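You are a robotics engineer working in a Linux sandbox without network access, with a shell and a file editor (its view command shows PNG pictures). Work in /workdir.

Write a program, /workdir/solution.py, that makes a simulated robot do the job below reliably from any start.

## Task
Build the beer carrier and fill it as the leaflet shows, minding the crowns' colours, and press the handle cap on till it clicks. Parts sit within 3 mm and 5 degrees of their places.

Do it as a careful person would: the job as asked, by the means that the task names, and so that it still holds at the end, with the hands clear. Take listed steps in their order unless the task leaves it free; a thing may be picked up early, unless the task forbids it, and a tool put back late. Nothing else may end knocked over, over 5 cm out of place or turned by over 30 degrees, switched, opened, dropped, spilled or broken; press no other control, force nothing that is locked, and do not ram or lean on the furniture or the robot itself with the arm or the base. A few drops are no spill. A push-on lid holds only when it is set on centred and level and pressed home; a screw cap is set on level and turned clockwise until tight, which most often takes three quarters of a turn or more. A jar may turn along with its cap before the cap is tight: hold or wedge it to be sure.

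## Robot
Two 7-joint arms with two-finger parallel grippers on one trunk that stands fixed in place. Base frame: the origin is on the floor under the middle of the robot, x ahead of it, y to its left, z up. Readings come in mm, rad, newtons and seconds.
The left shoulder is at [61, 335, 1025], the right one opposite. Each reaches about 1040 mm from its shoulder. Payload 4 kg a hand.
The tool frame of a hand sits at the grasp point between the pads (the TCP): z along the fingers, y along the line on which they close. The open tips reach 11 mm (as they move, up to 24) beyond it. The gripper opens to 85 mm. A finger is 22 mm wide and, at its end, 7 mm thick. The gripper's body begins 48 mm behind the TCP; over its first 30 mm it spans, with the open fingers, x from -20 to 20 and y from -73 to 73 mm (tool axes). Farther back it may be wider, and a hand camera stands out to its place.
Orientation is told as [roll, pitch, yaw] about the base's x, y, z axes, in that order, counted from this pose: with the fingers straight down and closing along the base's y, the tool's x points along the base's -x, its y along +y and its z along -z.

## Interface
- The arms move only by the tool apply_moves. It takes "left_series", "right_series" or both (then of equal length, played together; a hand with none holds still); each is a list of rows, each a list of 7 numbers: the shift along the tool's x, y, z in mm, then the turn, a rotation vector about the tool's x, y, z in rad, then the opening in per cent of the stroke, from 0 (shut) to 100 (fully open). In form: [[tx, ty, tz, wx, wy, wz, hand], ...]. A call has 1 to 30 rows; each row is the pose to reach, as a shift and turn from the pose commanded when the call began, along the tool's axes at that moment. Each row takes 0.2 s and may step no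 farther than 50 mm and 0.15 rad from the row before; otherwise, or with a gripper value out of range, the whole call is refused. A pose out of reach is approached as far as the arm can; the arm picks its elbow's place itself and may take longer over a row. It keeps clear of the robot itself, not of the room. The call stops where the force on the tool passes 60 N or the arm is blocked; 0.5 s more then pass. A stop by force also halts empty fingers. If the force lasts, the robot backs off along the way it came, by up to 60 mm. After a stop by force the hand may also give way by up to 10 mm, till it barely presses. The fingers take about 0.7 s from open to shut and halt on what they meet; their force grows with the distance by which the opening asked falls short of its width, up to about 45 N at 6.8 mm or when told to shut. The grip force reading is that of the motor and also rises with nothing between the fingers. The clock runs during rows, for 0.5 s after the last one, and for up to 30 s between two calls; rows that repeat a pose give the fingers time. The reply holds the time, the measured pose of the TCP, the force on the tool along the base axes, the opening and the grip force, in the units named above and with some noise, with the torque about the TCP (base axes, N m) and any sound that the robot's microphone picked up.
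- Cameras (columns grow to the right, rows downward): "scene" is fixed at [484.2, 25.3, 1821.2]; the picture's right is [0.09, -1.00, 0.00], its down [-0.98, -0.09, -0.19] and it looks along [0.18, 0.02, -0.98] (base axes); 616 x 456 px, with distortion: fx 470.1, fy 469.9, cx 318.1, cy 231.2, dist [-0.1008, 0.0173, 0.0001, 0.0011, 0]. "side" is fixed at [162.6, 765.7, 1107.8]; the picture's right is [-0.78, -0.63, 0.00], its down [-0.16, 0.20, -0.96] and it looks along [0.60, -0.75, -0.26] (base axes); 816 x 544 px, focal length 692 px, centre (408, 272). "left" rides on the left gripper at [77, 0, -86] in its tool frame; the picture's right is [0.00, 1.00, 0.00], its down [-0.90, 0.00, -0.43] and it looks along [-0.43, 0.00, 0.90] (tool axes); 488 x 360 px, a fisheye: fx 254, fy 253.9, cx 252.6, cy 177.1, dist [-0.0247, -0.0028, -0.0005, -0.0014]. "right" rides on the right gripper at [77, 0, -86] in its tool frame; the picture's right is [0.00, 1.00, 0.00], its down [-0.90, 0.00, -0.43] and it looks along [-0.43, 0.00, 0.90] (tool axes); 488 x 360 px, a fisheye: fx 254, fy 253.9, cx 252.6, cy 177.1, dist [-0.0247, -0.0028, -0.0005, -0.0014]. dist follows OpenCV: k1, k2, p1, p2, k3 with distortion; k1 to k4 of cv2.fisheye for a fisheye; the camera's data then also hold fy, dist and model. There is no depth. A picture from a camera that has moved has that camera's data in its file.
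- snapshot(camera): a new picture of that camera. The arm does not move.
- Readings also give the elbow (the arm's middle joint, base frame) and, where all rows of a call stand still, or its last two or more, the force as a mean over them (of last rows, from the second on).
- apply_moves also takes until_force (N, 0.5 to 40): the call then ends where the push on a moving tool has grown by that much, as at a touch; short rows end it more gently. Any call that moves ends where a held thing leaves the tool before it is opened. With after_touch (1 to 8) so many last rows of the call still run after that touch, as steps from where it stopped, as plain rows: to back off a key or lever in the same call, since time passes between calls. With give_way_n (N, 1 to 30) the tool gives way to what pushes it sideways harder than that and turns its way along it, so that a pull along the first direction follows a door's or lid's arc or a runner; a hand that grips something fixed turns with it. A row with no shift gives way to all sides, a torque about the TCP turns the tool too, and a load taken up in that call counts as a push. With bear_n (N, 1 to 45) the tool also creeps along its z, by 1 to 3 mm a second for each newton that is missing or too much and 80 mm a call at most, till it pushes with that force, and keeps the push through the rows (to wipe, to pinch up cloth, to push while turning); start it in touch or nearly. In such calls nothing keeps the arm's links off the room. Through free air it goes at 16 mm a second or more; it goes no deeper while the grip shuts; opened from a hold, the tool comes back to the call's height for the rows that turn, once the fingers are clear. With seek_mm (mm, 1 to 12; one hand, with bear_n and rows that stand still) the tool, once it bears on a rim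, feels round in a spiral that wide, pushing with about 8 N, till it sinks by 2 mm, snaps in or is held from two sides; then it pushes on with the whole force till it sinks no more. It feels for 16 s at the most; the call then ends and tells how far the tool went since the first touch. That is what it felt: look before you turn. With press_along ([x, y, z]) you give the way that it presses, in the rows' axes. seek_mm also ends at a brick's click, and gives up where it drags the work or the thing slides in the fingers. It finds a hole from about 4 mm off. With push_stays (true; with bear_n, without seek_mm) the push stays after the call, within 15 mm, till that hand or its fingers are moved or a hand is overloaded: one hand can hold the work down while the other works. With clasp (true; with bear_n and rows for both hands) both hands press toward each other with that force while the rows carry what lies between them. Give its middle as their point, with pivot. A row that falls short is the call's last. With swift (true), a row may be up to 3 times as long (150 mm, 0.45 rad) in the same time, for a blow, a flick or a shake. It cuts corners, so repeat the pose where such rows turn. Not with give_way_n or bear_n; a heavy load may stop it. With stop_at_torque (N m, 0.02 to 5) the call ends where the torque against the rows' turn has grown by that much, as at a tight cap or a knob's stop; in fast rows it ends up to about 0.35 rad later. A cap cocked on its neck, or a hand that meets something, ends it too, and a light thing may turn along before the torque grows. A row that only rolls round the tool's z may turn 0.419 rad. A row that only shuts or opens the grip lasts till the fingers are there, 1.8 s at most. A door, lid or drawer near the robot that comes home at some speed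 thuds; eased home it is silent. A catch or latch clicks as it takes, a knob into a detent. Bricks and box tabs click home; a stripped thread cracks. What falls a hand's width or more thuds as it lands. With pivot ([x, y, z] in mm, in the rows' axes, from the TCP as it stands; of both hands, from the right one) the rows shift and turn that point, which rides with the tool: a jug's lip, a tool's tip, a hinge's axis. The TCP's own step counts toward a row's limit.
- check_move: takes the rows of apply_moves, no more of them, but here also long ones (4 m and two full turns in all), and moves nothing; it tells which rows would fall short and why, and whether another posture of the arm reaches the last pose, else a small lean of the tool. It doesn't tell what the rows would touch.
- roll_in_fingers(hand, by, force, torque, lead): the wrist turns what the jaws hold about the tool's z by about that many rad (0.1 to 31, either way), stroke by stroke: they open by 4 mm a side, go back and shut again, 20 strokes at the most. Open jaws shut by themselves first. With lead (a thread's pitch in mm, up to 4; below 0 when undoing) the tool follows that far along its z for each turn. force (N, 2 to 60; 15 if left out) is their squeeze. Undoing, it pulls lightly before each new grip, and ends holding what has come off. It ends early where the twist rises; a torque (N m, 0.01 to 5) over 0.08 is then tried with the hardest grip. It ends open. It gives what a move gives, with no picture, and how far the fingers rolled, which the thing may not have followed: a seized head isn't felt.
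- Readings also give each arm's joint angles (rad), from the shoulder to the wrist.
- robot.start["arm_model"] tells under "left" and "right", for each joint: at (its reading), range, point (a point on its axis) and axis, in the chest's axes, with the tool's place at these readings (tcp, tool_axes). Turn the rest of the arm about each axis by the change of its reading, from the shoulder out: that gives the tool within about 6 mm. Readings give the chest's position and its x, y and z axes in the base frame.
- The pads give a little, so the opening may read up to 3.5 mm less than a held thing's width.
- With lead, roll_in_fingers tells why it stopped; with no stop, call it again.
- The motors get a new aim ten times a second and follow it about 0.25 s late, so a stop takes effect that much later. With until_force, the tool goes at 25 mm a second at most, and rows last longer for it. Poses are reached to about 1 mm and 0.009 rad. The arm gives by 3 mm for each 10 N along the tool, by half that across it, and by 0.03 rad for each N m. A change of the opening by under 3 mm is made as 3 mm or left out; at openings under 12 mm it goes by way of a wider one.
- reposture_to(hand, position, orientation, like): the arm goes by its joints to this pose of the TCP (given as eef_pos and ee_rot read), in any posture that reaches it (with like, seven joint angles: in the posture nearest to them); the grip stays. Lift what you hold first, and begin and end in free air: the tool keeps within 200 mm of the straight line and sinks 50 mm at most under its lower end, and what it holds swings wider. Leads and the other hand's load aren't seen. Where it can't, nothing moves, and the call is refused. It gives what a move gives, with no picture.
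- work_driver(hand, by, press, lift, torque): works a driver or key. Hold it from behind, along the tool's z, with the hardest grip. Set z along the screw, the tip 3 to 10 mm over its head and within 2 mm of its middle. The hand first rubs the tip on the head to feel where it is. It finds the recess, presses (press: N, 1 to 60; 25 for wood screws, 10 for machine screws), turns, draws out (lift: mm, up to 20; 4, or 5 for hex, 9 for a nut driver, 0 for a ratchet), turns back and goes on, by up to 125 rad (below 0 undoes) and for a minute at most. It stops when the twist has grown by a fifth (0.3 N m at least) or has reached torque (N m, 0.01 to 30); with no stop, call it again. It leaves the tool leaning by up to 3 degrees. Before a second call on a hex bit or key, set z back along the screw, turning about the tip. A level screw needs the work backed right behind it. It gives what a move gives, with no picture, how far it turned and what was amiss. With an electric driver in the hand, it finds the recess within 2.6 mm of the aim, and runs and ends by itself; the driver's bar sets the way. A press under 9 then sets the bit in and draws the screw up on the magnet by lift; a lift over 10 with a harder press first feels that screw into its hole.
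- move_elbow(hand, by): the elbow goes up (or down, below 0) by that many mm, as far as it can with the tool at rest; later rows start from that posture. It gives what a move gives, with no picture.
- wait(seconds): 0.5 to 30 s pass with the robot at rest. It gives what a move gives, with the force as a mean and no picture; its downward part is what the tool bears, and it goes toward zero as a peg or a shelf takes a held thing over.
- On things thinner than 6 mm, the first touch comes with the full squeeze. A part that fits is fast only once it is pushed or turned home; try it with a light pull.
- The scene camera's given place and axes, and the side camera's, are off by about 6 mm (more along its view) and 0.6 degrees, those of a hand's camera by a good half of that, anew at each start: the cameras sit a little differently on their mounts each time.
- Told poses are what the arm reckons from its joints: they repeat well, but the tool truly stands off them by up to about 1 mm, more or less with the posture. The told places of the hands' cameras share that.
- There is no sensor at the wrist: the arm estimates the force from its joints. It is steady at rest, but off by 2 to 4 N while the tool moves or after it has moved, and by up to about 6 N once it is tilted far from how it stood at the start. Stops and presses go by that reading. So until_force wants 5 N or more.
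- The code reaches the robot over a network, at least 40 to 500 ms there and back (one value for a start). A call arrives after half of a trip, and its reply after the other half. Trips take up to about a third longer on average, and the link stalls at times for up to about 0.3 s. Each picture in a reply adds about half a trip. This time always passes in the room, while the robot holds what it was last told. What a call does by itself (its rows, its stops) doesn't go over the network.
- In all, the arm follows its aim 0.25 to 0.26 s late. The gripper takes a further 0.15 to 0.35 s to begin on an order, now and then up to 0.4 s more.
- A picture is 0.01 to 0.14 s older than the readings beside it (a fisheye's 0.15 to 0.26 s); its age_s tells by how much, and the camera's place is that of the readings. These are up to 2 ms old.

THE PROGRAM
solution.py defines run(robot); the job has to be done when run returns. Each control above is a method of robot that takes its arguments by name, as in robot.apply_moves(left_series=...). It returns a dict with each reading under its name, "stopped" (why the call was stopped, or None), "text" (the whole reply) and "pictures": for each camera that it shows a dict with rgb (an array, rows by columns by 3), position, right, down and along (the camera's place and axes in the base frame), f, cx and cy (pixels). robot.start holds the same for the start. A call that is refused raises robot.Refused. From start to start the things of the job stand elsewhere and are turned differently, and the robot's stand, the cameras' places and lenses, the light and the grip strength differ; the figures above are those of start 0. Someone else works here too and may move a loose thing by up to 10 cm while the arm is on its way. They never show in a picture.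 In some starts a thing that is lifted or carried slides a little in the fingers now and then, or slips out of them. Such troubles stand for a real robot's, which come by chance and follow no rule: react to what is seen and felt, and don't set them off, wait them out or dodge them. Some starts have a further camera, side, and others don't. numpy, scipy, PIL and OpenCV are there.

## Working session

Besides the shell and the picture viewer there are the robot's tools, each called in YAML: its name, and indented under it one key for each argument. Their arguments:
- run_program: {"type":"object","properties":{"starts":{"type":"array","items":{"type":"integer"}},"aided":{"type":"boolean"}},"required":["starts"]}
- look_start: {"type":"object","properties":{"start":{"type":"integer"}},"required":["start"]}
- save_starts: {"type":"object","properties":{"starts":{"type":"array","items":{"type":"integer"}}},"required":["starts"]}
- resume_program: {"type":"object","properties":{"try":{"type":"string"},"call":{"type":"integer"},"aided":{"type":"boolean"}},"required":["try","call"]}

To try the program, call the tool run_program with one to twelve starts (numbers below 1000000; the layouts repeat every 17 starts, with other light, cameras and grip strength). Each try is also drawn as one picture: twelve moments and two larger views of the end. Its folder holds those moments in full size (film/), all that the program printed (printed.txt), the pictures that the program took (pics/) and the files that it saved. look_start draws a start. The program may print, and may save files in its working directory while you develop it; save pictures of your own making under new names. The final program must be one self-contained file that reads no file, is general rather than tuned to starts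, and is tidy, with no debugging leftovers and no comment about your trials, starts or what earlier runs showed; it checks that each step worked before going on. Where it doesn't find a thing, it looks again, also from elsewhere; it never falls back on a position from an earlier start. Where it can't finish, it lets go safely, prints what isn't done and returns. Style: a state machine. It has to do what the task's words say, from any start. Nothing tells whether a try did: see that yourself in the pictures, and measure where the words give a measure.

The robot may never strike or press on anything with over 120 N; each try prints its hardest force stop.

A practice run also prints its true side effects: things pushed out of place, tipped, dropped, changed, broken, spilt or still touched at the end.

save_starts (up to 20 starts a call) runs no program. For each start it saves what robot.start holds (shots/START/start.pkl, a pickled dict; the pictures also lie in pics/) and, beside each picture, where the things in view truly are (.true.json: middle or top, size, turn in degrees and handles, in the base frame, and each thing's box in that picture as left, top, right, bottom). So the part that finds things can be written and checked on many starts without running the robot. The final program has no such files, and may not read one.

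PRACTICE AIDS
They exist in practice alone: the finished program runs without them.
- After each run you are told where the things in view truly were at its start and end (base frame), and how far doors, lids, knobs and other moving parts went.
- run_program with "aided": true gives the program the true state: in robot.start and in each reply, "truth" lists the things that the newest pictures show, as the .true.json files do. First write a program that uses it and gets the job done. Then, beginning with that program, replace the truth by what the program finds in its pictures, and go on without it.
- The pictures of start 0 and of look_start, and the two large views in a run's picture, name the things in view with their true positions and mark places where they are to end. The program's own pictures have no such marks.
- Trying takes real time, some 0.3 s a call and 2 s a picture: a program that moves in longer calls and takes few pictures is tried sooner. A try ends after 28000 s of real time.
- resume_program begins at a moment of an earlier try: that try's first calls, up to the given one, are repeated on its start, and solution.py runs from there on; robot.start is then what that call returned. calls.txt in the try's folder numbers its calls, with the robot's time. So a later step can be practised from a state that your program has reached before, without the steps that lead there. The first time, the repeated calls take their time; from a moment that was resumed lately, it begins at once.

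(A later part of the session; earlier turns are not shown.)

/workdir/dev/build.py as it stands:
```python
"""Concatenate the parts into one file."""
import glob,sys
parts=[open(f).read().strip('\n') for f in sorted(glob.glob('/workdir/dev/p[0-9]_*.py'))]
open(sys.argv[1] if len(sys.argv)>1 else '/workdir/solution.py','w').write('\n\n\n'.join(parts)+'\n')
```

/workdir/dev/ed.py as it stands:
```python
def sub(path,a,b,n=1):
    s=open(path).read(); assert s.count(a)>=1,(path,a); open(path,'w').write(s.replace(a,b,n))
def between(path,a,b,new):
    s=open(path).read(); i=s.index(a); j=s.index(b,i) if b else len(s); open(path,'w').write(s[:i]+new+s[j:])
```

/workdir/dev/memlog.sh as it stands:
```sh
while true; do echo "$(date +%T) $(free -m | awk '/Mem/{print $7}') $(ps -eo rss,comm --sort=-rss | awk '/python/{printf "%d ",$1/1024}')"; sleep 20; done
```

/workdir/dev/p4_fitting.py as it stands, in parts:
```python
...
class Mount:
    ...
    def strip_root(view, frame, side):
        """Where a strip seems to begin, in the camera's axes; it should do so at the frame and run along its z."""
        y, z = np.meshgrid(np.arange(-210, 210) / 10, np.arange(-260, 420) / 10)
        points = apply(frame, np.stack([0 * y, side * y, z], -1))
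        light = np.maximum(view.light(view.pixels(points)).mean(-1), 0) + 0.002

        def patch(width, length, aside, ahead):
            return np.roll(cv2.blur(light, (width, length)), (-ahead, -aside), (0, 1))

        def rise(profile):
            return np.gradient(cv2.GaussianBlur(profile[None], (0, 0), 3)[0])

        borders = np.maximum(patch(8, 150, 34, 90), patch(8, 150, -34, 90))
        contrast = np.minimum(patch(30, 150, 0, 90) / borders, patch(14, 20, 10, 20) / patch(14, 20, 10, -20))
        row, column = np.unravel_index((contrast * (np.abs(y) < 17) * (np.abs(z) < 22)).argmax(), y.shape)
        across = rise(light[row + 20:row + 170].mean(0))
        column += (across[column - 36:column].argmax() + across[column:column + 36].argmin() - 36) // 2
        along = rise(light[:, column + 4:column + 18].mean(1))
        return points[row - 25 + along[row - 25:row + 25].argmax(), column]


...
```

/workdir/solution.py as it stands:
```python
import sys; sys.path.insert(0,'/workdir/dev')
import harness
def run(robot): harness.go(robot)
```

run_program:
  starts: [39,48,37,32,55,57,58,60,62,63]
  aided: true

```text
start 39: the program ran to its end; ended at 1382 s after 654 calls; force stops 0; side effects: none; picture: runs/016_start39/film.png
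truly, at the start (base frame, mm): carrier floor middle [654.0, 27.0, 752.0], turned -88.0 degrees; end panel middle [676.0, 455.0, 872.0], turned 8.0 degrees; end panel middle [682.0, 414.0, 872.0], turned 8.0 degrees; side rail middle [689.0, 372.0, 779.0], turned 8.0 degrees; side rail middle [694.0, 334.0, 779.0], turned 8.0 degrees; long divider middle [700.0, 295.0, 779.0], turned 8.0 degrees; cross divider middle [706.0, 256.0, 779.0], turned 8.0 degrees; cross divider middle [712.0, 218.0, 779.0], turned 8.0 degrees; locking peg middle [632.0, -170.0, 772.0], turned -90.0 degrees; locking peg middle [632.0, -222.0, 772.0], turned -90.0 degrees; locking peg middle [632.0, -274.0, 772.0], turned -90.0 degrees; locking peg middle [632.0, -326.0, 772.0], turned -90.0 degrees; stout beer bottle middle [720.0, -185.0, 834.0], turned -140.0 degrees; pale beer bottle middle [720.0, -275.0, 834.0], turned -115.0 degrees; amber beer bottle middle [720.0, -365.0, 834.0], turned -90.0 degrees; pale beer bottle middle [808.0, -185.0, 834.0], turned -65.0 degrees
truly, at the end (base frame, mm): carrier floor middle [597.0, 21.0, 752.0], turned -90.0 degrees; end panel middle [598.0, -81.0, 863.0], turned 0.0 degrees; end panel middle [598.0, 123.0, 863.0], turned 0.0 degrees; side rail middle [665.0, 21.0, 810.0], turned -90.0 degrees; side rail middle [531.0, 21.0, 810.0], turned -90.0 degrees; long divider middle [598.0, 21.0, 810.0], turned -90.0 degrees; cross divider middle [598.0, 54.0, 810.0], turned 0.0 degrees; cross divider middle [598.0, -12.0, 810.0], turned 0.0 degrees; locking peg middle [562.0, -93.0, 768.0], turned -90.0 degrees; locking peg middle [634.0, 134.0, 768.0], turned -90.0 degrees; locking peg middle [634.0, -93.0, 768.0], turned -90.0 degrees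; locking peg middle [561.0, 134.0, 768.0], turned -90.0 degrees; stout beer bottle middle [631.0, 21.0, 849.0], turned -98.0 degrees; pale beer bottle middle [631.0, 87.0, 849.0], turned -52.0 degrees; amber beer bottle middle [632.0, -45.0, 849.0], turned -52.0 degrees; pale beer bottle middle [565.0, -44.0, 849.0], turned -99.0 degrees
fetch: the bottle slipped out of the right hand
done 21 of 21

start 48: the program ran to its end; ended at 1527 s after 646 calls; force stops 0; side effects: none; picture: runs/016_start48/film.png
truly, at the start (base frame, mm): carrier floor middle [648.0, 17.0, 752.0], turned -86.0 degrees; end panel middle [706.0, 444.0, 872.0], turned -1.0 degrees; end panel middle [705.0, 402.0, 872.0], turned -1.0 degrees; side rail middle [704.0, 360.0, 779.0], turned -1.0 degrees; side rail middle [703.0, 321.0, 779.0], turned -1.0 degrees; long divider middle [702.0, 282.0, 779.0], turned -1.0 degrees; cross divider middle [701.0, 243.0, 779.0], turned -1.0 degrees; cross divider middle [700.0, 204.0, 779.0], turned -1.0 degrees; locking peg middle [638.0, -174.0, 772.0], turned -90.0 degrees; locking peg middle [638.0, -226.0, 772.0], turned -90.0 degrees; locking peg middle [638.0, -278.0, 772.0], turned -90.0 degrees; locking peg middle [638.0, -330.0, 772.0], turned -90.0 degrees; stout beer bottle middle [726.0, -189.0, 834.0], turned -140.0 degrees; pale beer bottle middle [726.0, -279.0, 834.0], turned -115.0 degrees; amber beer bottle middle [726.0, -369.0, 834.0], turned -90.0 degrees; pale beer bottle middle [814.0, -189.0, 834.0], turned -65.0 degrees
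truly, at the end (base frame, mm): carrier floor middle [605.0, 16.0, 752.0], turned -90.0 degrees; end panel middle [604.0, 118.0, 863.0], turned 0.0 degrees; end panel middle [606.0, -86.0, 863.0], turned 0.0 degrees; side rail middle [672.0, 16.0, 810.0], turned -90.0 degrees; side rail middle [538.0, 16.0, 810.0], turned -90.0 degrees; long divider middle [605.0, 16.0, 810.0], turned -90.0 degrees; cross divider middle [605.0, 50.0, 810.0], turned 0.0 degrees; cross divider middle [605.0, -17.0, 810.0], turned 0.0 degrees; locking peg middle [569.0, -98.0, 768.0], turned -90.0 degrees; locking peg middle [641.0, 129.0, 768.0], turned -90.0 degrees; locking peg middle [641.0, -97.0, 768.0], turned -90.0 degrees; locking peg middle [569.0, 129.0, 768.0], turned -91.0 degrees; stout beer bottle middle [639.0, 16.0, 849.0], turned -96.0 degrees; pale beer bottle middle [639.0, 81.0, 849.0], turned -53.0 degrees; amber beer bottle middle [640.0, -50.0, 849.0], turned -51.0 degrees; pale beer bottle middle [572.0, -51.0, 849.0], turned -103.0 degrees
done 21 of 21

start 37: the program ran to its end; ended at 1430 s after 652 calls; force stops 0; side effects: none; picture: runs/016_start37/film.png
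truly, at the start (base frame, mm): carrier floor middle [676.0, 22.0, 752.0], turned -92.0 degrees; end panel middle [725.0, 440.0, 872.0], turned 3.0 degrees; end panel middle [727.0, 398.0, 872.0], turned 3.0 degrees; side rail middle [729.0, 356.0, 779.0], turned 3.0 degrees; side rail middle [730.0, 317.0, 779.0], turned 3.0 degrees; long divider middle [732.0, 278.0, 779.0], turned 3.0 degrees; cross divider middle [734.0, 239.0, 779.0], turned 3.0 degrees; cross divider middle [736.0, 200.0, 779.0], turned 3.0 degrees; locking peg middle [636.0, -167.0, 772.0], turned -93.0 degrees; locking peg middle [633.0, -219.0, 772.0], turned -93.0 degrees; locking peg middle [630.0, -271.0, 772.0], turned -93.0 degrees; locking peg middle [628.0, -323.0, 772.0], turned -93.0 degrees; stout beer bottle middle [723.0, -187.0, 834.0], turned -143.0 degrees; pale beer bottle middle [718.0, -277.0, 834.0], turned -118.0 degrees; amber beer bottle middle [714.0, -366.0, 834.0], turned -93.0 degrees; pale beer bottle middle [811.0, -191.0, 834.0], turned -68.0 degrees
truly, at the end (base frame, mm): carrier floor middle [604.0, 22.0, 752.0], turned -90.0 degrees; end panel middle [604.0, 123.0, 864.0], turned 0.0 degrees; end panel middle [604.0, -80.0, 863.0], turned 0.0 degrees; side rail middle [671.0, 22.0, 810.0], turned -90.0 degrees; side rail middle [537.0, 22.0, 810.0], turned -90.0 degrees; long divider middle [605.0, 22.0, 810.0], turned -90.0 degrees; cross divider middle [605.0, -11.0, 810.0], turned 0.0 degrees; cross divider middle [605.0, 55.0, 810.0], turned 0.0 degrees; locking peg middle [567.0, -91.0, 768.0], turned -90.0 degrees; locking peg middle [640.0, 135.0, 768.0], turned -90.0 degrees; locking peg middle [639.0, -92.0, 768.0], turned -89.0 degrees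; locking peg middle [568.0, 135.0, 768.0], turned -89.0 degrees; stout beer bottle middle [637.0, 22.0, 849.0], turned -100.0 degrees; pale beer bottle middle [641.0, 87.0, 849.0], turned -54.0 degrees; amber beer bottle middle [638.0, -44.0, 849.0], turned -48.0 degrees; pale beer bottle middle [572.0, -43.0, 849.0], turned -106.0 degrees
done 21 of 21

start 32: the program ran to its end; ended at 1658 s after 672 calls; force stops 0; side effects: none; picture: runs/016_start32/film.png
truly, at the start (base frame, mm): carrier floor middle [680.0, 21.0, 752.0], turned -94.0 degrees; end panel middle [674.0, 437.0, 872.0], turned 2.0 degrees; end panel middle [676.0, 395.0, 872.0], turned 2.0 degrees; side rail middle [677.0, 353.0, 779.0], turned 2.0 degrees; side rail middle [678.0, 314.0, 779.0], turned 2.0 degrees; long divider middle [679.0, 275.0, 779.0], turned 2.0 degrees; cross divider middle [680.0, 236.0, 779.0], turned 2.0 degrees; cross divider middle [682.0, 197.0, 779.0], turned 2.0 degrees; locking peg middle [649.0, -166.0, 772.0], turned -93.0 degrees; locking peg middle [646.0, -218.0, 772.0], turned -93.0 degrees; locking peg middle [643.0, -270.0, 772.0], turned -93.0 degrees; locking peg middle [640.0, -321.0, 772.0], turned -93.0 degrees; stout beer bottle middle [736.0, -186.0, 834.0], turned -143.0 degrees; pale beer bottle middle [731.0, -276.0, 834.0], turned -118.0 degrees; amber beer bottle middle [726.0, -365.0, 834.0], turned -93.0 degrees; pale beer bottle middle [824.0, -191.0, 834.0], turned -68.0 degrees
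truly, at the end (base frame, mm): carrier floor middle [617.0, 18.0, 752.0], turned -90.0 degrees; end panel middle [617.0, 118.0, 864.0], turned 0.0 degrees; end panel middle [618.0, -84.0, 863.0], turned 0.0 degrees; side rail middle [684.0, 18.0, 810.0], turned -90.0 degrees; side rail middle [550.0, 18.0, 810.0], turned -90.0 degrees; long divider middle [617.0, 17.0, 810.0], turned -90.0 degrees; cross divider middle [617.0, -16.0, 810.0], turned 0.0 degrees; cross divider middle [617.0, 51.0, 810.0], turned 0.0 degrees; locking peg middle [582.0, -95.0, 768.0], turned -90.0 degrees; locking peg middle [653.0, 132.0, 768.0], turned -90.0 degrees; locking peg middle [654.0, -95.0, 768.0], turned -90.0 degrees; locking peg middle [581.0, 131.0, 768.0], turned -90.0 degrees; stout beer bottle middle [651.0, 18.0, 849.0], turned -117.0 degrees; pale beer bottle middle [583.0, -47.0, 849.0], turned -34.0 degrees; amber beer bottle middle [651.0, -47.0, 849.0], turned -51.0 degrees; pale beer bottle middle [651.0, 85.0, 849.0], turned -1.0 degrees
done 21 of 21

start 55: the program ran to its end; ended at 1493 s after 661 calls; force stops 0; side effects: none; picture: runs/016_start55/film.png
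truly, at the start (base frame, mm): carrier floor middle [660.0, 44.0, 752.0], turned -81.0 degrees; end panel middle [709.0, 464.0, 872.0], turned 2.0 degrees; end panel middle [711.0, 422.0, 872.0], turned 2.0 degrees; side rail middle [713.0, 380.0, 779.0], turned 2.0 degrees; side rail middle [714.0, 341.0, 779.0], turned 2.0 degrees; long divider middle [716.0, 302.0, 779.0], turned 2.0 degrees; cross divider middle [718.0, 263.0, 779.0], turned 2.0 degrees; cross divider middle [719.0, 224.0, 779.0], turned 2.0 degrees; locking peg middle [617.0, -174.0, 772.0], turned -89.0 degrees; locking peg middle [618.0, -226.0, 772.0], turned -89.0 degrees; locking peg middle [619.0, -278.0, 772.0], turned -89.0 degrees; locking peg middle [620.0, -330.0, 772.0], turned -89.0 degrees; stout beer bottle middle [706.0, -188.0, 834.0], turned -139.0 degrees; pale beer bottle middle [707.0, -278.0, 834.0], turned -114.0 degrees; amber beer bottle middle [708.0, -368.0, 834.0], turned -89.0 degrees; pale beer bottle middle [794.0, -187.0, 834.0], turned -64.0 degrees
truly, at the end (base frame, mm): carrier floor middle [584.0, 27.0, 752.0], turned -90.0 degrees; end panel middle [584.0, 129.0, 863.0], turned 0.0 degrees; end panel middle [585.0, -74.0, 863.0], turned 0.0 degrees; side rail middle [651.0, 27.0, 810.0], turned -90.0 degrees; side rail middle [517.0, 28.0, 810.0], turned -90.0 degrees; long divider middle [584.0, 28.0, 810.0], turned -90.0 degrees; cross divider middle [584.0, 61.0, 810.0], turned 0.0 degrees; cross divider middle [584.0, -5.0, 810.0], turned 0.0 degrees; locking peg middle [549.0, -86.0, 768.0], turned -90.0 degrees; locking peg middle [621.0, 140.0, 768.0], turned -89.0 degrees; locking peg middle [620.0, -86.0, 768.0], turned -90.0 degrees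; locking peg middle [549.0, 140.0, 768.0], turned -90.0 degrees; stout beer bottle middle [619.0, 28.0, 849.0], turned -101.0 degrees; pale beer bottle middle [618.0, 92.0, 849.0], turned -37.0 degrees; amber beer bottle middle [618.0, -39.0, 849.0], turned -47.0 degrees; pale beer bottle middle [551.0, -38.0, 849.0], turned -125.0 degrees
done 21 of 21

start 57: the program ran to its end; ended at 1460 s after 646 calls; force stops 0; side effects: none; picture: runs/016_start57/film.png
truly, at the start (base frame, mm): carrier floor middle [656.0, 40.0, 752.0], turned -92.0 degrees; end panel middle [684.0, 454.0, 872.0], turned -1.0 degrees; end panel middle [683.0, 412.0, 872.0], turned -1.0 degrees; side rail middle [683.0, 370.0, 779.0], turned -1.0 degrees; side rail middle [683.0, 331.0, 779.0], turned -1.0 degrees; long divider middle [682.0, 292.0, 779.0], turned -1.0 degrees; cross divider middle [682.0, 253.0, 779.0], turned -1.0 degrees; cross divider middle [681.0, 214.0, 779.0], turned -1.0 degrees; locking peg middle [632.0, -170.0, 772.0], turned -90.0 degrees; locking peg middle [632.0, -222.0, 772.0], turned -90.0 degrees; locking peg middle [632.0, -274.0, 772.0], turned -90.0 degrees; locking peg middle [632.0, -326.0, 772.0], turned -90.0 degrees; stout beer bottle middle [720.0, -185.0, 834.0], turned -140.0 degrees; pale beer bottle middle [720.0, -275.0, 834.0], turned -115.0 degrees; amber beer bottle middle [720.0, -365.0, 834.0], turned -90.0 degrees; pale beer bottle middle [808.0, -185.0, 834.0], turned -65.0 degrees
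truly, at the end (base frame, mm): carrier floor middle [597.0, 27.0, 752.0], turned -90.0 degrees; end panel middle [597.0, 128.0, 863.0], turned 0.0 degrees; end panel middle [598.0, -75.0, 863.0], turned 0.0 degrees; side rail middle [664.0, 27.0, 810.0], turned -90.0 degrees; side rail middle [530.0, 27.0, 810.0], turned -90.0 degrees; long divider middle [597.0, 27.0, 810.0], turned -90.0 degrees; cross divider middle [597.0, 60.0, 810.0], turned 0.0 degrees; cross divider middle [597.0, -6.0, 810.0], turned 0.0 degrees; locking peg middle [561.0, -87.0, 768.0], turned -90.0 degrees; locking peg middle [633.0, 140.0, 768.0], turned -90.0 degrees; locking peg middle [634.0, -87.0, 768.0], turned -90.0 degrees; locking peg middle [561.0, 140.0, 768.0], turned -90.0 degrees; stout beer bottle middle [632.0, 26.0, 849.0], turned -100.0 degrees; pale beer bottle middle [631.0, 92.0, 849.0], turned -54.0 degrees; amber beer bottle middle [632.0, -39.0, 849.0], turned -50.0 degrees; pale beer bottle middle [563.0, -41.0, 849.0], turned -107.0 degrees
done 21 of 21

start 58: the program ran to its end; ended at 1403 s after 660 calls; force stops 0; side effects: none; picture: runs/016_start58/film.png
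truly, at the start (base frame, mm): carrier floor middle [672.0, 23.0, 752.0], turned -92.0 degrees; end panel middle [692.0, 450.0, 872.0], turned 7.0 degrees; end panel middle [698.0, 409.0, 872.0], turned 7.0 degrees; side rail middle [703.0, 367.0, 779.0], turned 7.0 degrees; side rail middle [708.0, 328.0, 779.0], turned 7.0 degrees; long divider middle [713.0, 290.0, 779.0], turned 7.0 degrees; cross divider middle [718.0, 251.0, 779.0], turned 7.0 degrees; cross divider middle [724.0, 212.0, 779.0], turned 7.0 degrees; locking peg middle [629.0, -174.0, 772.0], turned -95.0 degrees; locking peg middle [625.0, -225.0, 772.0], turned -95.0 degrees; locking peg middle [620.0, -277.0, 772.0], turned -95.0 degrees; locking peg middle [616.0, -329.0, 772.0], turned -95.0 degrees; stout beer bottle middle [716.0, -196.0, 834.0], turned -145.0 degrees; pale beer bottle middle [708.0, -286.0, 834.0], turned -120.0 degrees; amber beer bottle middle [700.0, -375.0, 834.0], turned -95.0 degrees; pale beer bottle middle [803.0, -204.0, 834.0], turned -70.0 degrees
truly, at the end (base frame, mm): carrier floor middle [597.0, 16.0, 752.0], turned -90.0 degrees; end panel middle [597.0, -84.0, 864.0], turned 0.0 degrees; end panel middle [597.0, 118.0, 864.0], turned 0.0 degrees; side rail middle [664.0, 17.0, 810.0], turned -90.0 degrees; side rail middle [530.0, 17.0, 810.0], turned -90.0 degrees; long divider middle [596.0, 17.0, 810.0], turned -90.0 degrees; cross divider middle [596.0, 50.0, 810.0], turned 0.0 degrees; cross divider middle [597.0, -16.0, 810.0], turned 0.0 degrees; locking peg middle [633.0, -97.0, 768.0], turned -90.0 degrees; locking peg middle [633.0, 130.0, 768.0], turned -91.0 degrees; locking peg middle [561.0, -97.0, 768.0], turned -90.0 degrees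; locking peg middle [561.0, 130.0, 768.0], turned -89.0 degrees; stout beer bottle middle [631.0, 17.0, 849.0], turned -101.0 degrees; pale beer bottle middle [631.0, 83.0, 849.0], turned -37.0 degrees; amber beer bottle middle [631.0, -50.0, 849.0], turned -68.0 degrees; pale beer bottle middle [564.0, -49.0, 849.0], turned -106.0 degrees
done 21 of 21

start 60: the program ran to its end; ended at 1456 s after 655 calls; force stops 0; side effects: none; picture: runs/016_start60/film.png
truly, at the start (base frame, mm): carrier floor middle [640.0, 16.0, 752.0], turned -95.0 degrees; end panel middle [713.0, 440.0, 872.0], turned 2.0 degrees; end panel middle [715.0, 398.0, 872.0], turned 2.0 degrees; side rail middle [716.0, 356.0, 779.0], turned 2.0 degrees; side rail middle [717.0, 317.0, 779.0], turned 2.0 degrees; long divider middle [718.0, 278.0, 779.0], turned 2.0 degrees; cross divider middle [719.0, 239.0, 779.0], turned 2.0 degrees; cross divider middle [720.0, 200.0, 779.0], turned 2.0 degrees; locking peg middle [638.0, -175.0, 772.0], turned -89.0 degrees; locking peg middle [639.0, -227.0, 772.0], turned -89.0 degrees; locking peg middle [640.0, -279.0, 772.0], turned -89.0 degrees; locking peg middle [640.0, -331.0, 772.0], turned -89.0 degrees; stout beer bottle middle [726.0, -189.0, 834.0], turned -139.0 degrees; pale beer bottle middle [728.0, -279.0, 834.0], turned -114.0 degrees; amber beer bottle middle [729.0, -369.0, 834.0], turned -89.0 degrees; pale beer bottle middle [814.0, -187.0, 834.0], turned -64.0 degrees
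truly, at the end (base frame, mm): carrier floor middle [603.0, 14.0, 752.0], turned -91.0 degrees; end panel middle [604.0, 115.0, 864.0], turned -1.0 degrees; end panel middle [602.0, -88.0, 863.0], turned -1.0 degrees; side rail middle [670.0, 12.0, 810.0], turned -91.0 degrees; side rail middle [536.0, 15.0, 810.0], turned -91.0 degrees; long divider middle [603.0, 14.0, 810.0], turned -91.0 degrees; cross divider middle [603.0, 47.0, 810.0], turned -1.0 degrees; cross divider middle [603.0, -20.0, 810.0], turned -1.0 degrees; locking peg middle [637.0, -100.0, 768.0], turned -91.0 degrees; locking peg middle [640.0, 126.0, 768.0], turned -92.0 degrees; locking peg middle [565.0, -99.0, 768.0], turned -90.0 degrees; locking peg middle [568.0, 127.0, 768.0], turned -91.0 degrees; stout beer bottle middle [637.0, 14.0, 849.0], turned -94.0 degrees; pale beer bottle middle [636.0, 79.0, 849.0], turned -56.0 degrees; amber beer bottle middle [636.0, -53.0, 849.0], turned -46.0 degrees; pale beer bottle middle [569.0, -53.0, 849.0], turned -105.0 degrees
done 21 of 21

start 62: the program ran to its end; ended at 1480 s after 661 calls; force stops 0; side effects: none; picture: runs/016_start62/film.png
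truly, at the start (base frame, mm): carrier floor middle [677.0, 29.0, 752.0], turned -80.0 degrees; end panel middle [725.0, 445.0, 872.0], turned -2.0 degrees; end panel middle [723.0, 403.0, 872.0], turned -2.0 degrees; side rail middle [722.0, 361.0, 779.0], turned -2.0 degrees; side rail middle [721.0, 322.0, 779.0], turned -2.0 degrees; long divider middle [719.0, 283.0, 779.0], turned -2.0 degrees; cross divider middle [718.0, 244.0, 779.0], turned -2.0 degrees; cross divider middle [717.0, 205.0, 779.0], turned -2.0 degrees; locking peg middle [632.0, -170.0, 772.0], turned -90.0 degrees; locking peg middle [632.0, -222.0, 772.0], turned -90.0 degrees; locking peg middle [632.0, -274.0, 772.0], turned -90.0 degrees; locking peg middle [632.0, -326.0, 772.0], turned -90.0 degrees; stout beer bottle middle [720.0, -185.0, 834.0], turned -140.0 degrees; pale beer bottle middle [720.0, -275.0, 834.0], turned -115.0 degrees; amber beer bottle middle [720.0, -365.0, 834.0], turned -90.0 degrees; pale beer bottle middle [808.0, -185.0, 834.0], turned -65.0 degrees
truly, at the end (base frame, mm): carrier floor middle [598.0, 23.0, 752.0], turned -90.0 degrees; end panel middle [599.0, -78.0, 863.0], turned 0.0 degrees; end panel middle [597.0, 125.0, 864.0], turned 1.0 degrees; side rail middle [665.0, 24.0, 810.0], turned -89.0 degrees; side rail middle [531.0, 23.0, 810.0], turned -89.0 degrees; long divider middle [598.0, 23.0, 810.0], turned -89.0 degrees; cross divider middle [598.0, -10.0, 810.0], turned 1.0 degrees; cross divider middle [598.0, 57.0, 810.0], turned 1.0 degrees; locking peg middle [634.0, -90.0, 768.0], turned -89.0 degrees; locking peg middle [633.0, 136.0, 768.0], turned -89.0 degrees; locking peg middle [563.0, -90.0, 768.0], turned -90.0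 degrees; locking peg middle [561.0, 136.0, 768.0], turned -89.0 degrees; stout beer bottle middle [631.0, 25.0, 849.0], turned -92.0 degrees; pale beer bottle middle [630.0, 90.0, 849.0], turned -53.0 degrees; amber beer bottle middle [632.0, -43.0, 849.0], turned -49.0 degrees; pale beer bottle middle [565.0, -44.0, 849.0], turned -104.0 degrees
set_floor: the floor is not where it was
done 21 of 21

start 63: the program ran to its end; ended at 1478 s after 651 calls; force stops 0; side effects: none; picture: runs/016_start63/film.png
truly, at the start (base frame, mm): carrier floor middle [710.0, 26.0, 752.0], turned -92.0 degrees; end panel middle [697.0, 458.0, 872.0], turned 6.0 degrees; end panel middle [701.0, 416.0, 872.0], turned 6.0 degrees; side rail middle [705.0, 374.0, 779.0], turned 6.0 degrees; side rail middle [709.0, 335.0, 779.0], turned 6.0 degrees; long divider middle [713.0, 296.0, 779.0], turned 6.0 degrees; cross divider middle [716.0, 258.0, 779.0], turned 6.0 degrees; cross divider middle [720.0, 219.0, 779.0], turned 6.0 degrees; locking peg middle [616.0, -166.0, 772.0], turned -93.0 degrees; locking peg middle [613.0, -218.0, 772.0], turned -93.0 degrees; locking peg middle [611.0, -270.0, 772.0], turned -93.0 degrees; locking peg middle [608.0, -321.0, 772.0], turned -93.0 degrees; stout beer bottle middle [703.0, -186.0, 834.0], turned -143.0 degrees; pale beer bottle middle [698.0, -275.0, 834.0], turned -118.0 degrees; amber beer bottle middle [693.0, -365.0, 834.0], turned -93.0 degrees; pale beer bottle middle [791.0, -190.0, 834.0], turned -68.0 degrees
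truly, at the end (base frame, mm): carrier floor middle [583.0, 25.0, 752.0], turned -90.0 degrees; end panel middle [582.0, 126.0, 864.0], turned 0.0 degrees; end panel middle [584.0, -77.0, 863.0], turned 0.0 degrees; side rail middle [650.0, 26.0, 810.0], turned -89.0 degrees; side rail middle [516.0, 25.0, 810.0], turned -89.0 degrees; long divider middle [582.0, 25.0, 810.0], turned -89.0 degrees; cross divider middle [582.0, 58.0, 810.0], turned 0.0 degrees; cross divider middle [583.0, -8.0, 810.0], turned 0.0 degrees; locking peg middle [547.0, -88.0, 768.0], turned -89.0 degrees; locking peg middle [618.0, 139.0, 768.0], turned -90.0 degrees; locking peg middle [619.0, -88.0, 768.0], turned -90.0 degrees; locking peg middle [546.0, 138.0, 768.0], turned -90.0 degrees; stout beer bottle middle [616.0, 25.0, 849.0], turned -98.0 degrees; pale beer bottle middle [616.0, 92.0, 849.0], turned -33.0 degrees; amber beer bottle middle [617.0, -40.0, 849.0], turned -50.0 degrees; pale beer bottle middle [550.0, -41.0, 849.0], turned -103.0 degrees
done 21 of 21
```

View /workdir/runs/016_start39/film.png

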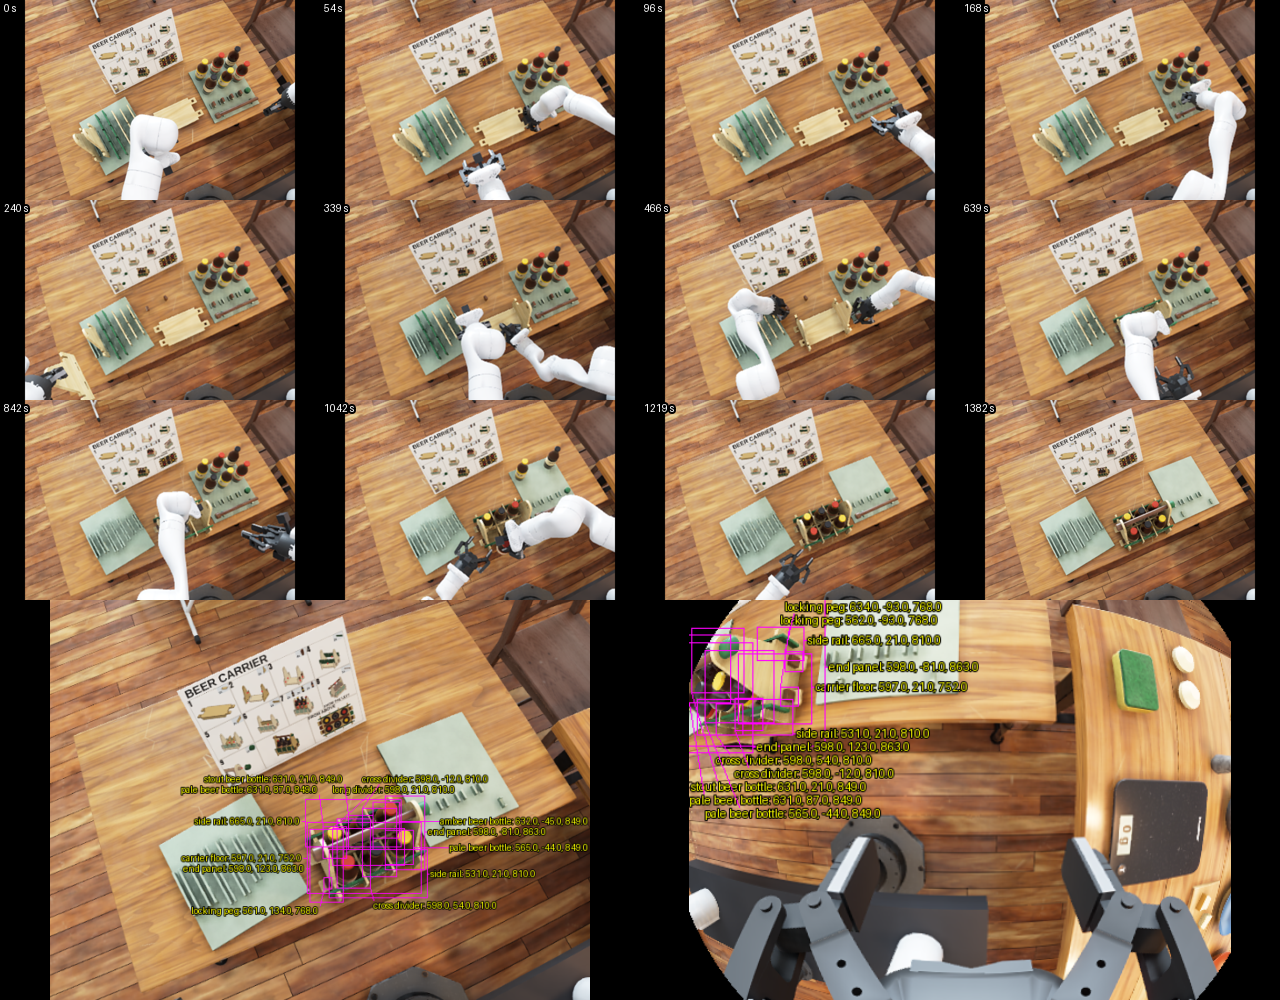

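```bash
head -24 /tmp/mem.log | cut -c1-60; cd /workdir/runs; grep -nE "^== " 016_start48/log.txt | head -8; stat -c '%y %n' 016_start48/ck/00[0-6]*.pkl | cut -c12-19,36-; cd ../dev; sed -n 45,104p p3_models.py
```

```text
21:26:20 3643 18 
21:26:40 3650 18 
21:27:00 3650 18 
21:27:20 3110 164 164 164 164 89 18 16 14 14 14 14 
21:27:40 2538 198 198 198 198 164 164 164 164 18 14 14 14 14
21:28:00 2170 198 198 198 198 198 198 198 196 164 164 18 14 
21:28:20 2099 209 198 198 198 198 198 198 198 196 196 18 14 
21:28:40 1992 242 224 209 209 198 198 198 198 198 198 18 14 
21:29:00 1819 277 257 242 242 209 209 209 209 198 198 18 14 
21:29:20 1473 314 311 290 276 242 242 242 242 225 198 18 14 
21:29:40 1067 366 353 329 314 290 290 290 289 277 209 18 14 
21:30:00 700 366 366 366 366 353 329 329 324 314 242 18 14 1
21:30:20 531 366 366 366 366 366 366 366 366 342 276 18 14 1
21:30:40 464 367 366 366 366 366 366 366 366 366 314 18 15 1
21:31:00 412 367 366 366 366 366 366 366 366 366 356 18 15 1
21:31:20 397 367 366 366 366 366 366 366 366 366 366 18 15 1
21:31:40 377 367 366 366 366 366 366 366 366 366 366 18 15 1
21:32:00 378 367 366 366 366 366 366 366 366 366 366 18 15 1
21:32:20 374 367 366 366 366 366 366 366 366 366 366 18 15 1
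21:32:40 384 367 367 366 366 366 366 366 366 366 366 18 15 1
21:33:00 387 367 367 366 366 366 366 366 366 366 366 18 15 1
21:33:20 378 367 367 367 367 366 366 366 366 366 366 18 15 1
21:33:40 379 367 367 367 367 367 366 366 366 366 366 18 15 1
21:34:00 378 367 367 367 367 367 366 366 366 366 366 18 15 1
2:== survey @0 t0 
6:== set_floor @7 t27 
18:== calibrate @18 t60 
56:== read_crowns @54 t150 
59:== choose @57 t159 
61:== fetch @57 t159 peg for the far left hole
71:== carry @65 t181 peg for the far left hole
74:== align @67 t186 peg for the far left hole
21:27:03 016_start48/ck/0000.pkl
21:27:55 016_start48/ck/0007.pkl
21:28:26 016_start48/ck/0018.pkl
21:29:56 016_start48/ck/0054.pkl
21:30:05 016_start48/ck/0057.pkl
21:30:31 016_start48/ck/0065.pkl
21:30:39 016_start48/ck/0067.pkl
21:30:46 016_start48/ck/0069.pkl
    return Solid([block(-length / 2, length / 2, -135, 135, 0, 8)] + strips, 6.0, crisp=lambda x, y, z: (z > 7) & (z < 9) & (
        np.maximum(np.abs(x) / length * 2, np.abs(y) / 135) > 0.99))


def linkage(gap):
    """How far the fingertips have come forward at an opening, and where the outer knuckle is (y, z)."""
    across = 37 - (85.4 - gap) / 2
    ahead = math.sqrt(57.5 ** 2 - across ** 2) - 44
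    swing = math.atan2(44 + ahead, across) - math.atan2(44, 37) - 0.117
    return ahead, np.array([30.6 + 31.7 * math.cos(swing), -83.5 + 31.7 * math.sin(swing)])


@functools.lru_cache(maxsize=None)
def gripper_solid(gap, pad=2.5):
    """What the hand hides from a camera, in tool axes, at an opening and grown by pad."""
    (z, knuckle), y = linkage(gap), gap / 2
    tip = rectangle(y - pad, y + 7.5 + pad, z - 27, z + 11 + pad)
    link = [(y - pad, z - 26 + pad), (y + 14 + pad, z - 23 + pad), (y + 31 + pad, z - 36 + pad),
            (knuckle[0] + 8 + pad, knuckle[1]), (knuckle[0], -92), (4, -92), (6 - pad, -72), (y - pad, z - 37)]
    prisms = [block(-20 - pad, 20 + pad, -38, 38, -100, -63 + pad), block(-60, -30, -25, 25, -128, -78),
              Prism(circle(40, corners=12), -150, -98), Prism(circle(48, corners=12), -350, -150)]
    for side in (1, -1):
        prisms.append(Prism([(side * u, v) for u, v in tip], -11 - pad, 11 + pad, ALONG_X))
        prisms.append(Prism([(side * u, v) for u, v in link], -19.5 - pad, 19.5 + pad, ALONG_X))
    return Solid(prisms)


@functools.lru_cache(maxsize=None)
def gripper_balls(gap):
    """Balls (centre and radius, tool axes) that cover the hand and the wrist at an opening."""
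    (z, knuckle), y = linkage(gap), gap / 2
    finger = [(x, y + 3.7, z + 7.3 - 7.5 * i, 3.9) for x in (-7.5, 0, 7.5) for i in range(5)]
    finger += [(x, y + u, z - v, 6) for x in (-8, 0, 8) for u, v in ((7, 31), (16, 35), (25, 40))]
    for share in (0.25, 0.5, 0.75, 1.0):
        u, v = np.array([y + 25, z - 40]) * (1 - share) + knuckle * share
        finger += [(x, u, v, 7.5) for x in (-12, 0, 12)]
    finger += [(x, y + 7 + (6 - y) * share, z - 33 - (44 + z) * share, 7) for x in (-13, 13) for share in (0.15, 0.4, 0.65)]
    half = finger + [(0, 22, -83, 21), (0, 42, -85, 16), (-46, 11, -92, 16), (-46, 11, -114, 16),
                     (64, 26, -154, 25)]
    middle = [(0, 0, -82, 21), (0, 0, -130, 42), (80, 0, -99, 22), (52, 0, -116, 12), (60, 0, -154, 26)]
    middle += [(0, 0, -165 - 30 * i, 48) for i in range(5)]
    return np.array(half + [(x, -u, v, r) for x, u, v, r in half] + middle, float)


FINGER_HULL = np.array([(0, y, z, 26) for y in (-48, -16, 16, 48) for z in (-50, -25, 0)], float)
FLOOR = floor_solid()
PANEL = panel_solid()
RAIL = board_solid(244, (-PANEL_Y, PANEL_Y), (-CROSS_Y, CROSS_Y), 10.2)
CROSS_DIVIDER = board_solid(164, (-RAIL_X, RAIL_X), (0,))
LONG_DIVIDER = board_solid(191, (-CROSS_Y, CROSS_Y), ())
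PEG = Solid([Prism(mirrored([(6, 0), (6, 19), (11, 19), (11, 47)]), -6, 6, ALONG_Y)], crisp=lambda x, y, z: z > 2)
BOTTLE = Solid([Turned([(0, 0), (27.4, 0), (27.4, 104), (20.3, 122), (12.7, 141), (12.7, 162), (14.5, 162),
                        (14.1, 170), (0, 170)])], 8.0)
HANDLE = Solid([Turned([(0, -22), (11, -22), (15, -18), (15, 0), (9, 0), (9, 225.5), (6.5, 229), (0, 229)], ALONG_X)])
CAP = Solid([Turned([(0, 18), (9.5, 18), (10.2, 0), (15, 0), (15, 18.7), (11.4, 22.3), (0, 22.3)])])
RACK = tray_solid(300, [(0, y, long, gap, 14) for y, long, gap in
                        zip(RACK_ROWS, (126, 126, 135, 135, 115, 100, 100), (4.8, 4.8, 3.3, 3.3, 3.3, 3.3, 3.3))])
MAT = tray_solid(310, [(PEG_COLUMN, y, 26, 6.9, 16) for y in PEG_ROWS])
TABLE = Solid([block(330, 1280, -590, 660, 690, TABLE_Z), block(-200, 1000, -1200, -590, 0, 930)])
LEAFLET = Solid([Prism([(0, 0), (180, 0), (135, 275)], -260, 260, ALONG_Y)])
```

```bash
cd /workdir/dev; python - <<'E'
from ed import *
sub('p4_fitting.py','return points[row - 25 + along[row - 25:row + 25].argmax(), column]','return points[row - 25 + along[row - 25:row + 25].argmax(), column].copy()')
E
python build.py; cd ..; wc solution.py; python -c "import solution; print('ok')"; python -m pyflakes solution.py 2>&1 | head; grep -nE "open\(|pickle|truth|import " solution.py; nohup timeout 7000 bash dev/memlog.sh > /tmp/mem.log 2>&1 &
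```

```text
  2453  14915 124223 solution.py
ok
python3.13: No module named pyflakes
3:import collections
4:import contextlib
5:import copy
6:import enum
7:import functools
8:import itertools
9:import math
11:import cv2
12:import numpy as np
13:from scipy.sparse.csgraph import dijkstra
14:from scipy.spatial.distance import cdist
15:from scipy.spatial.transform import Rotation
```

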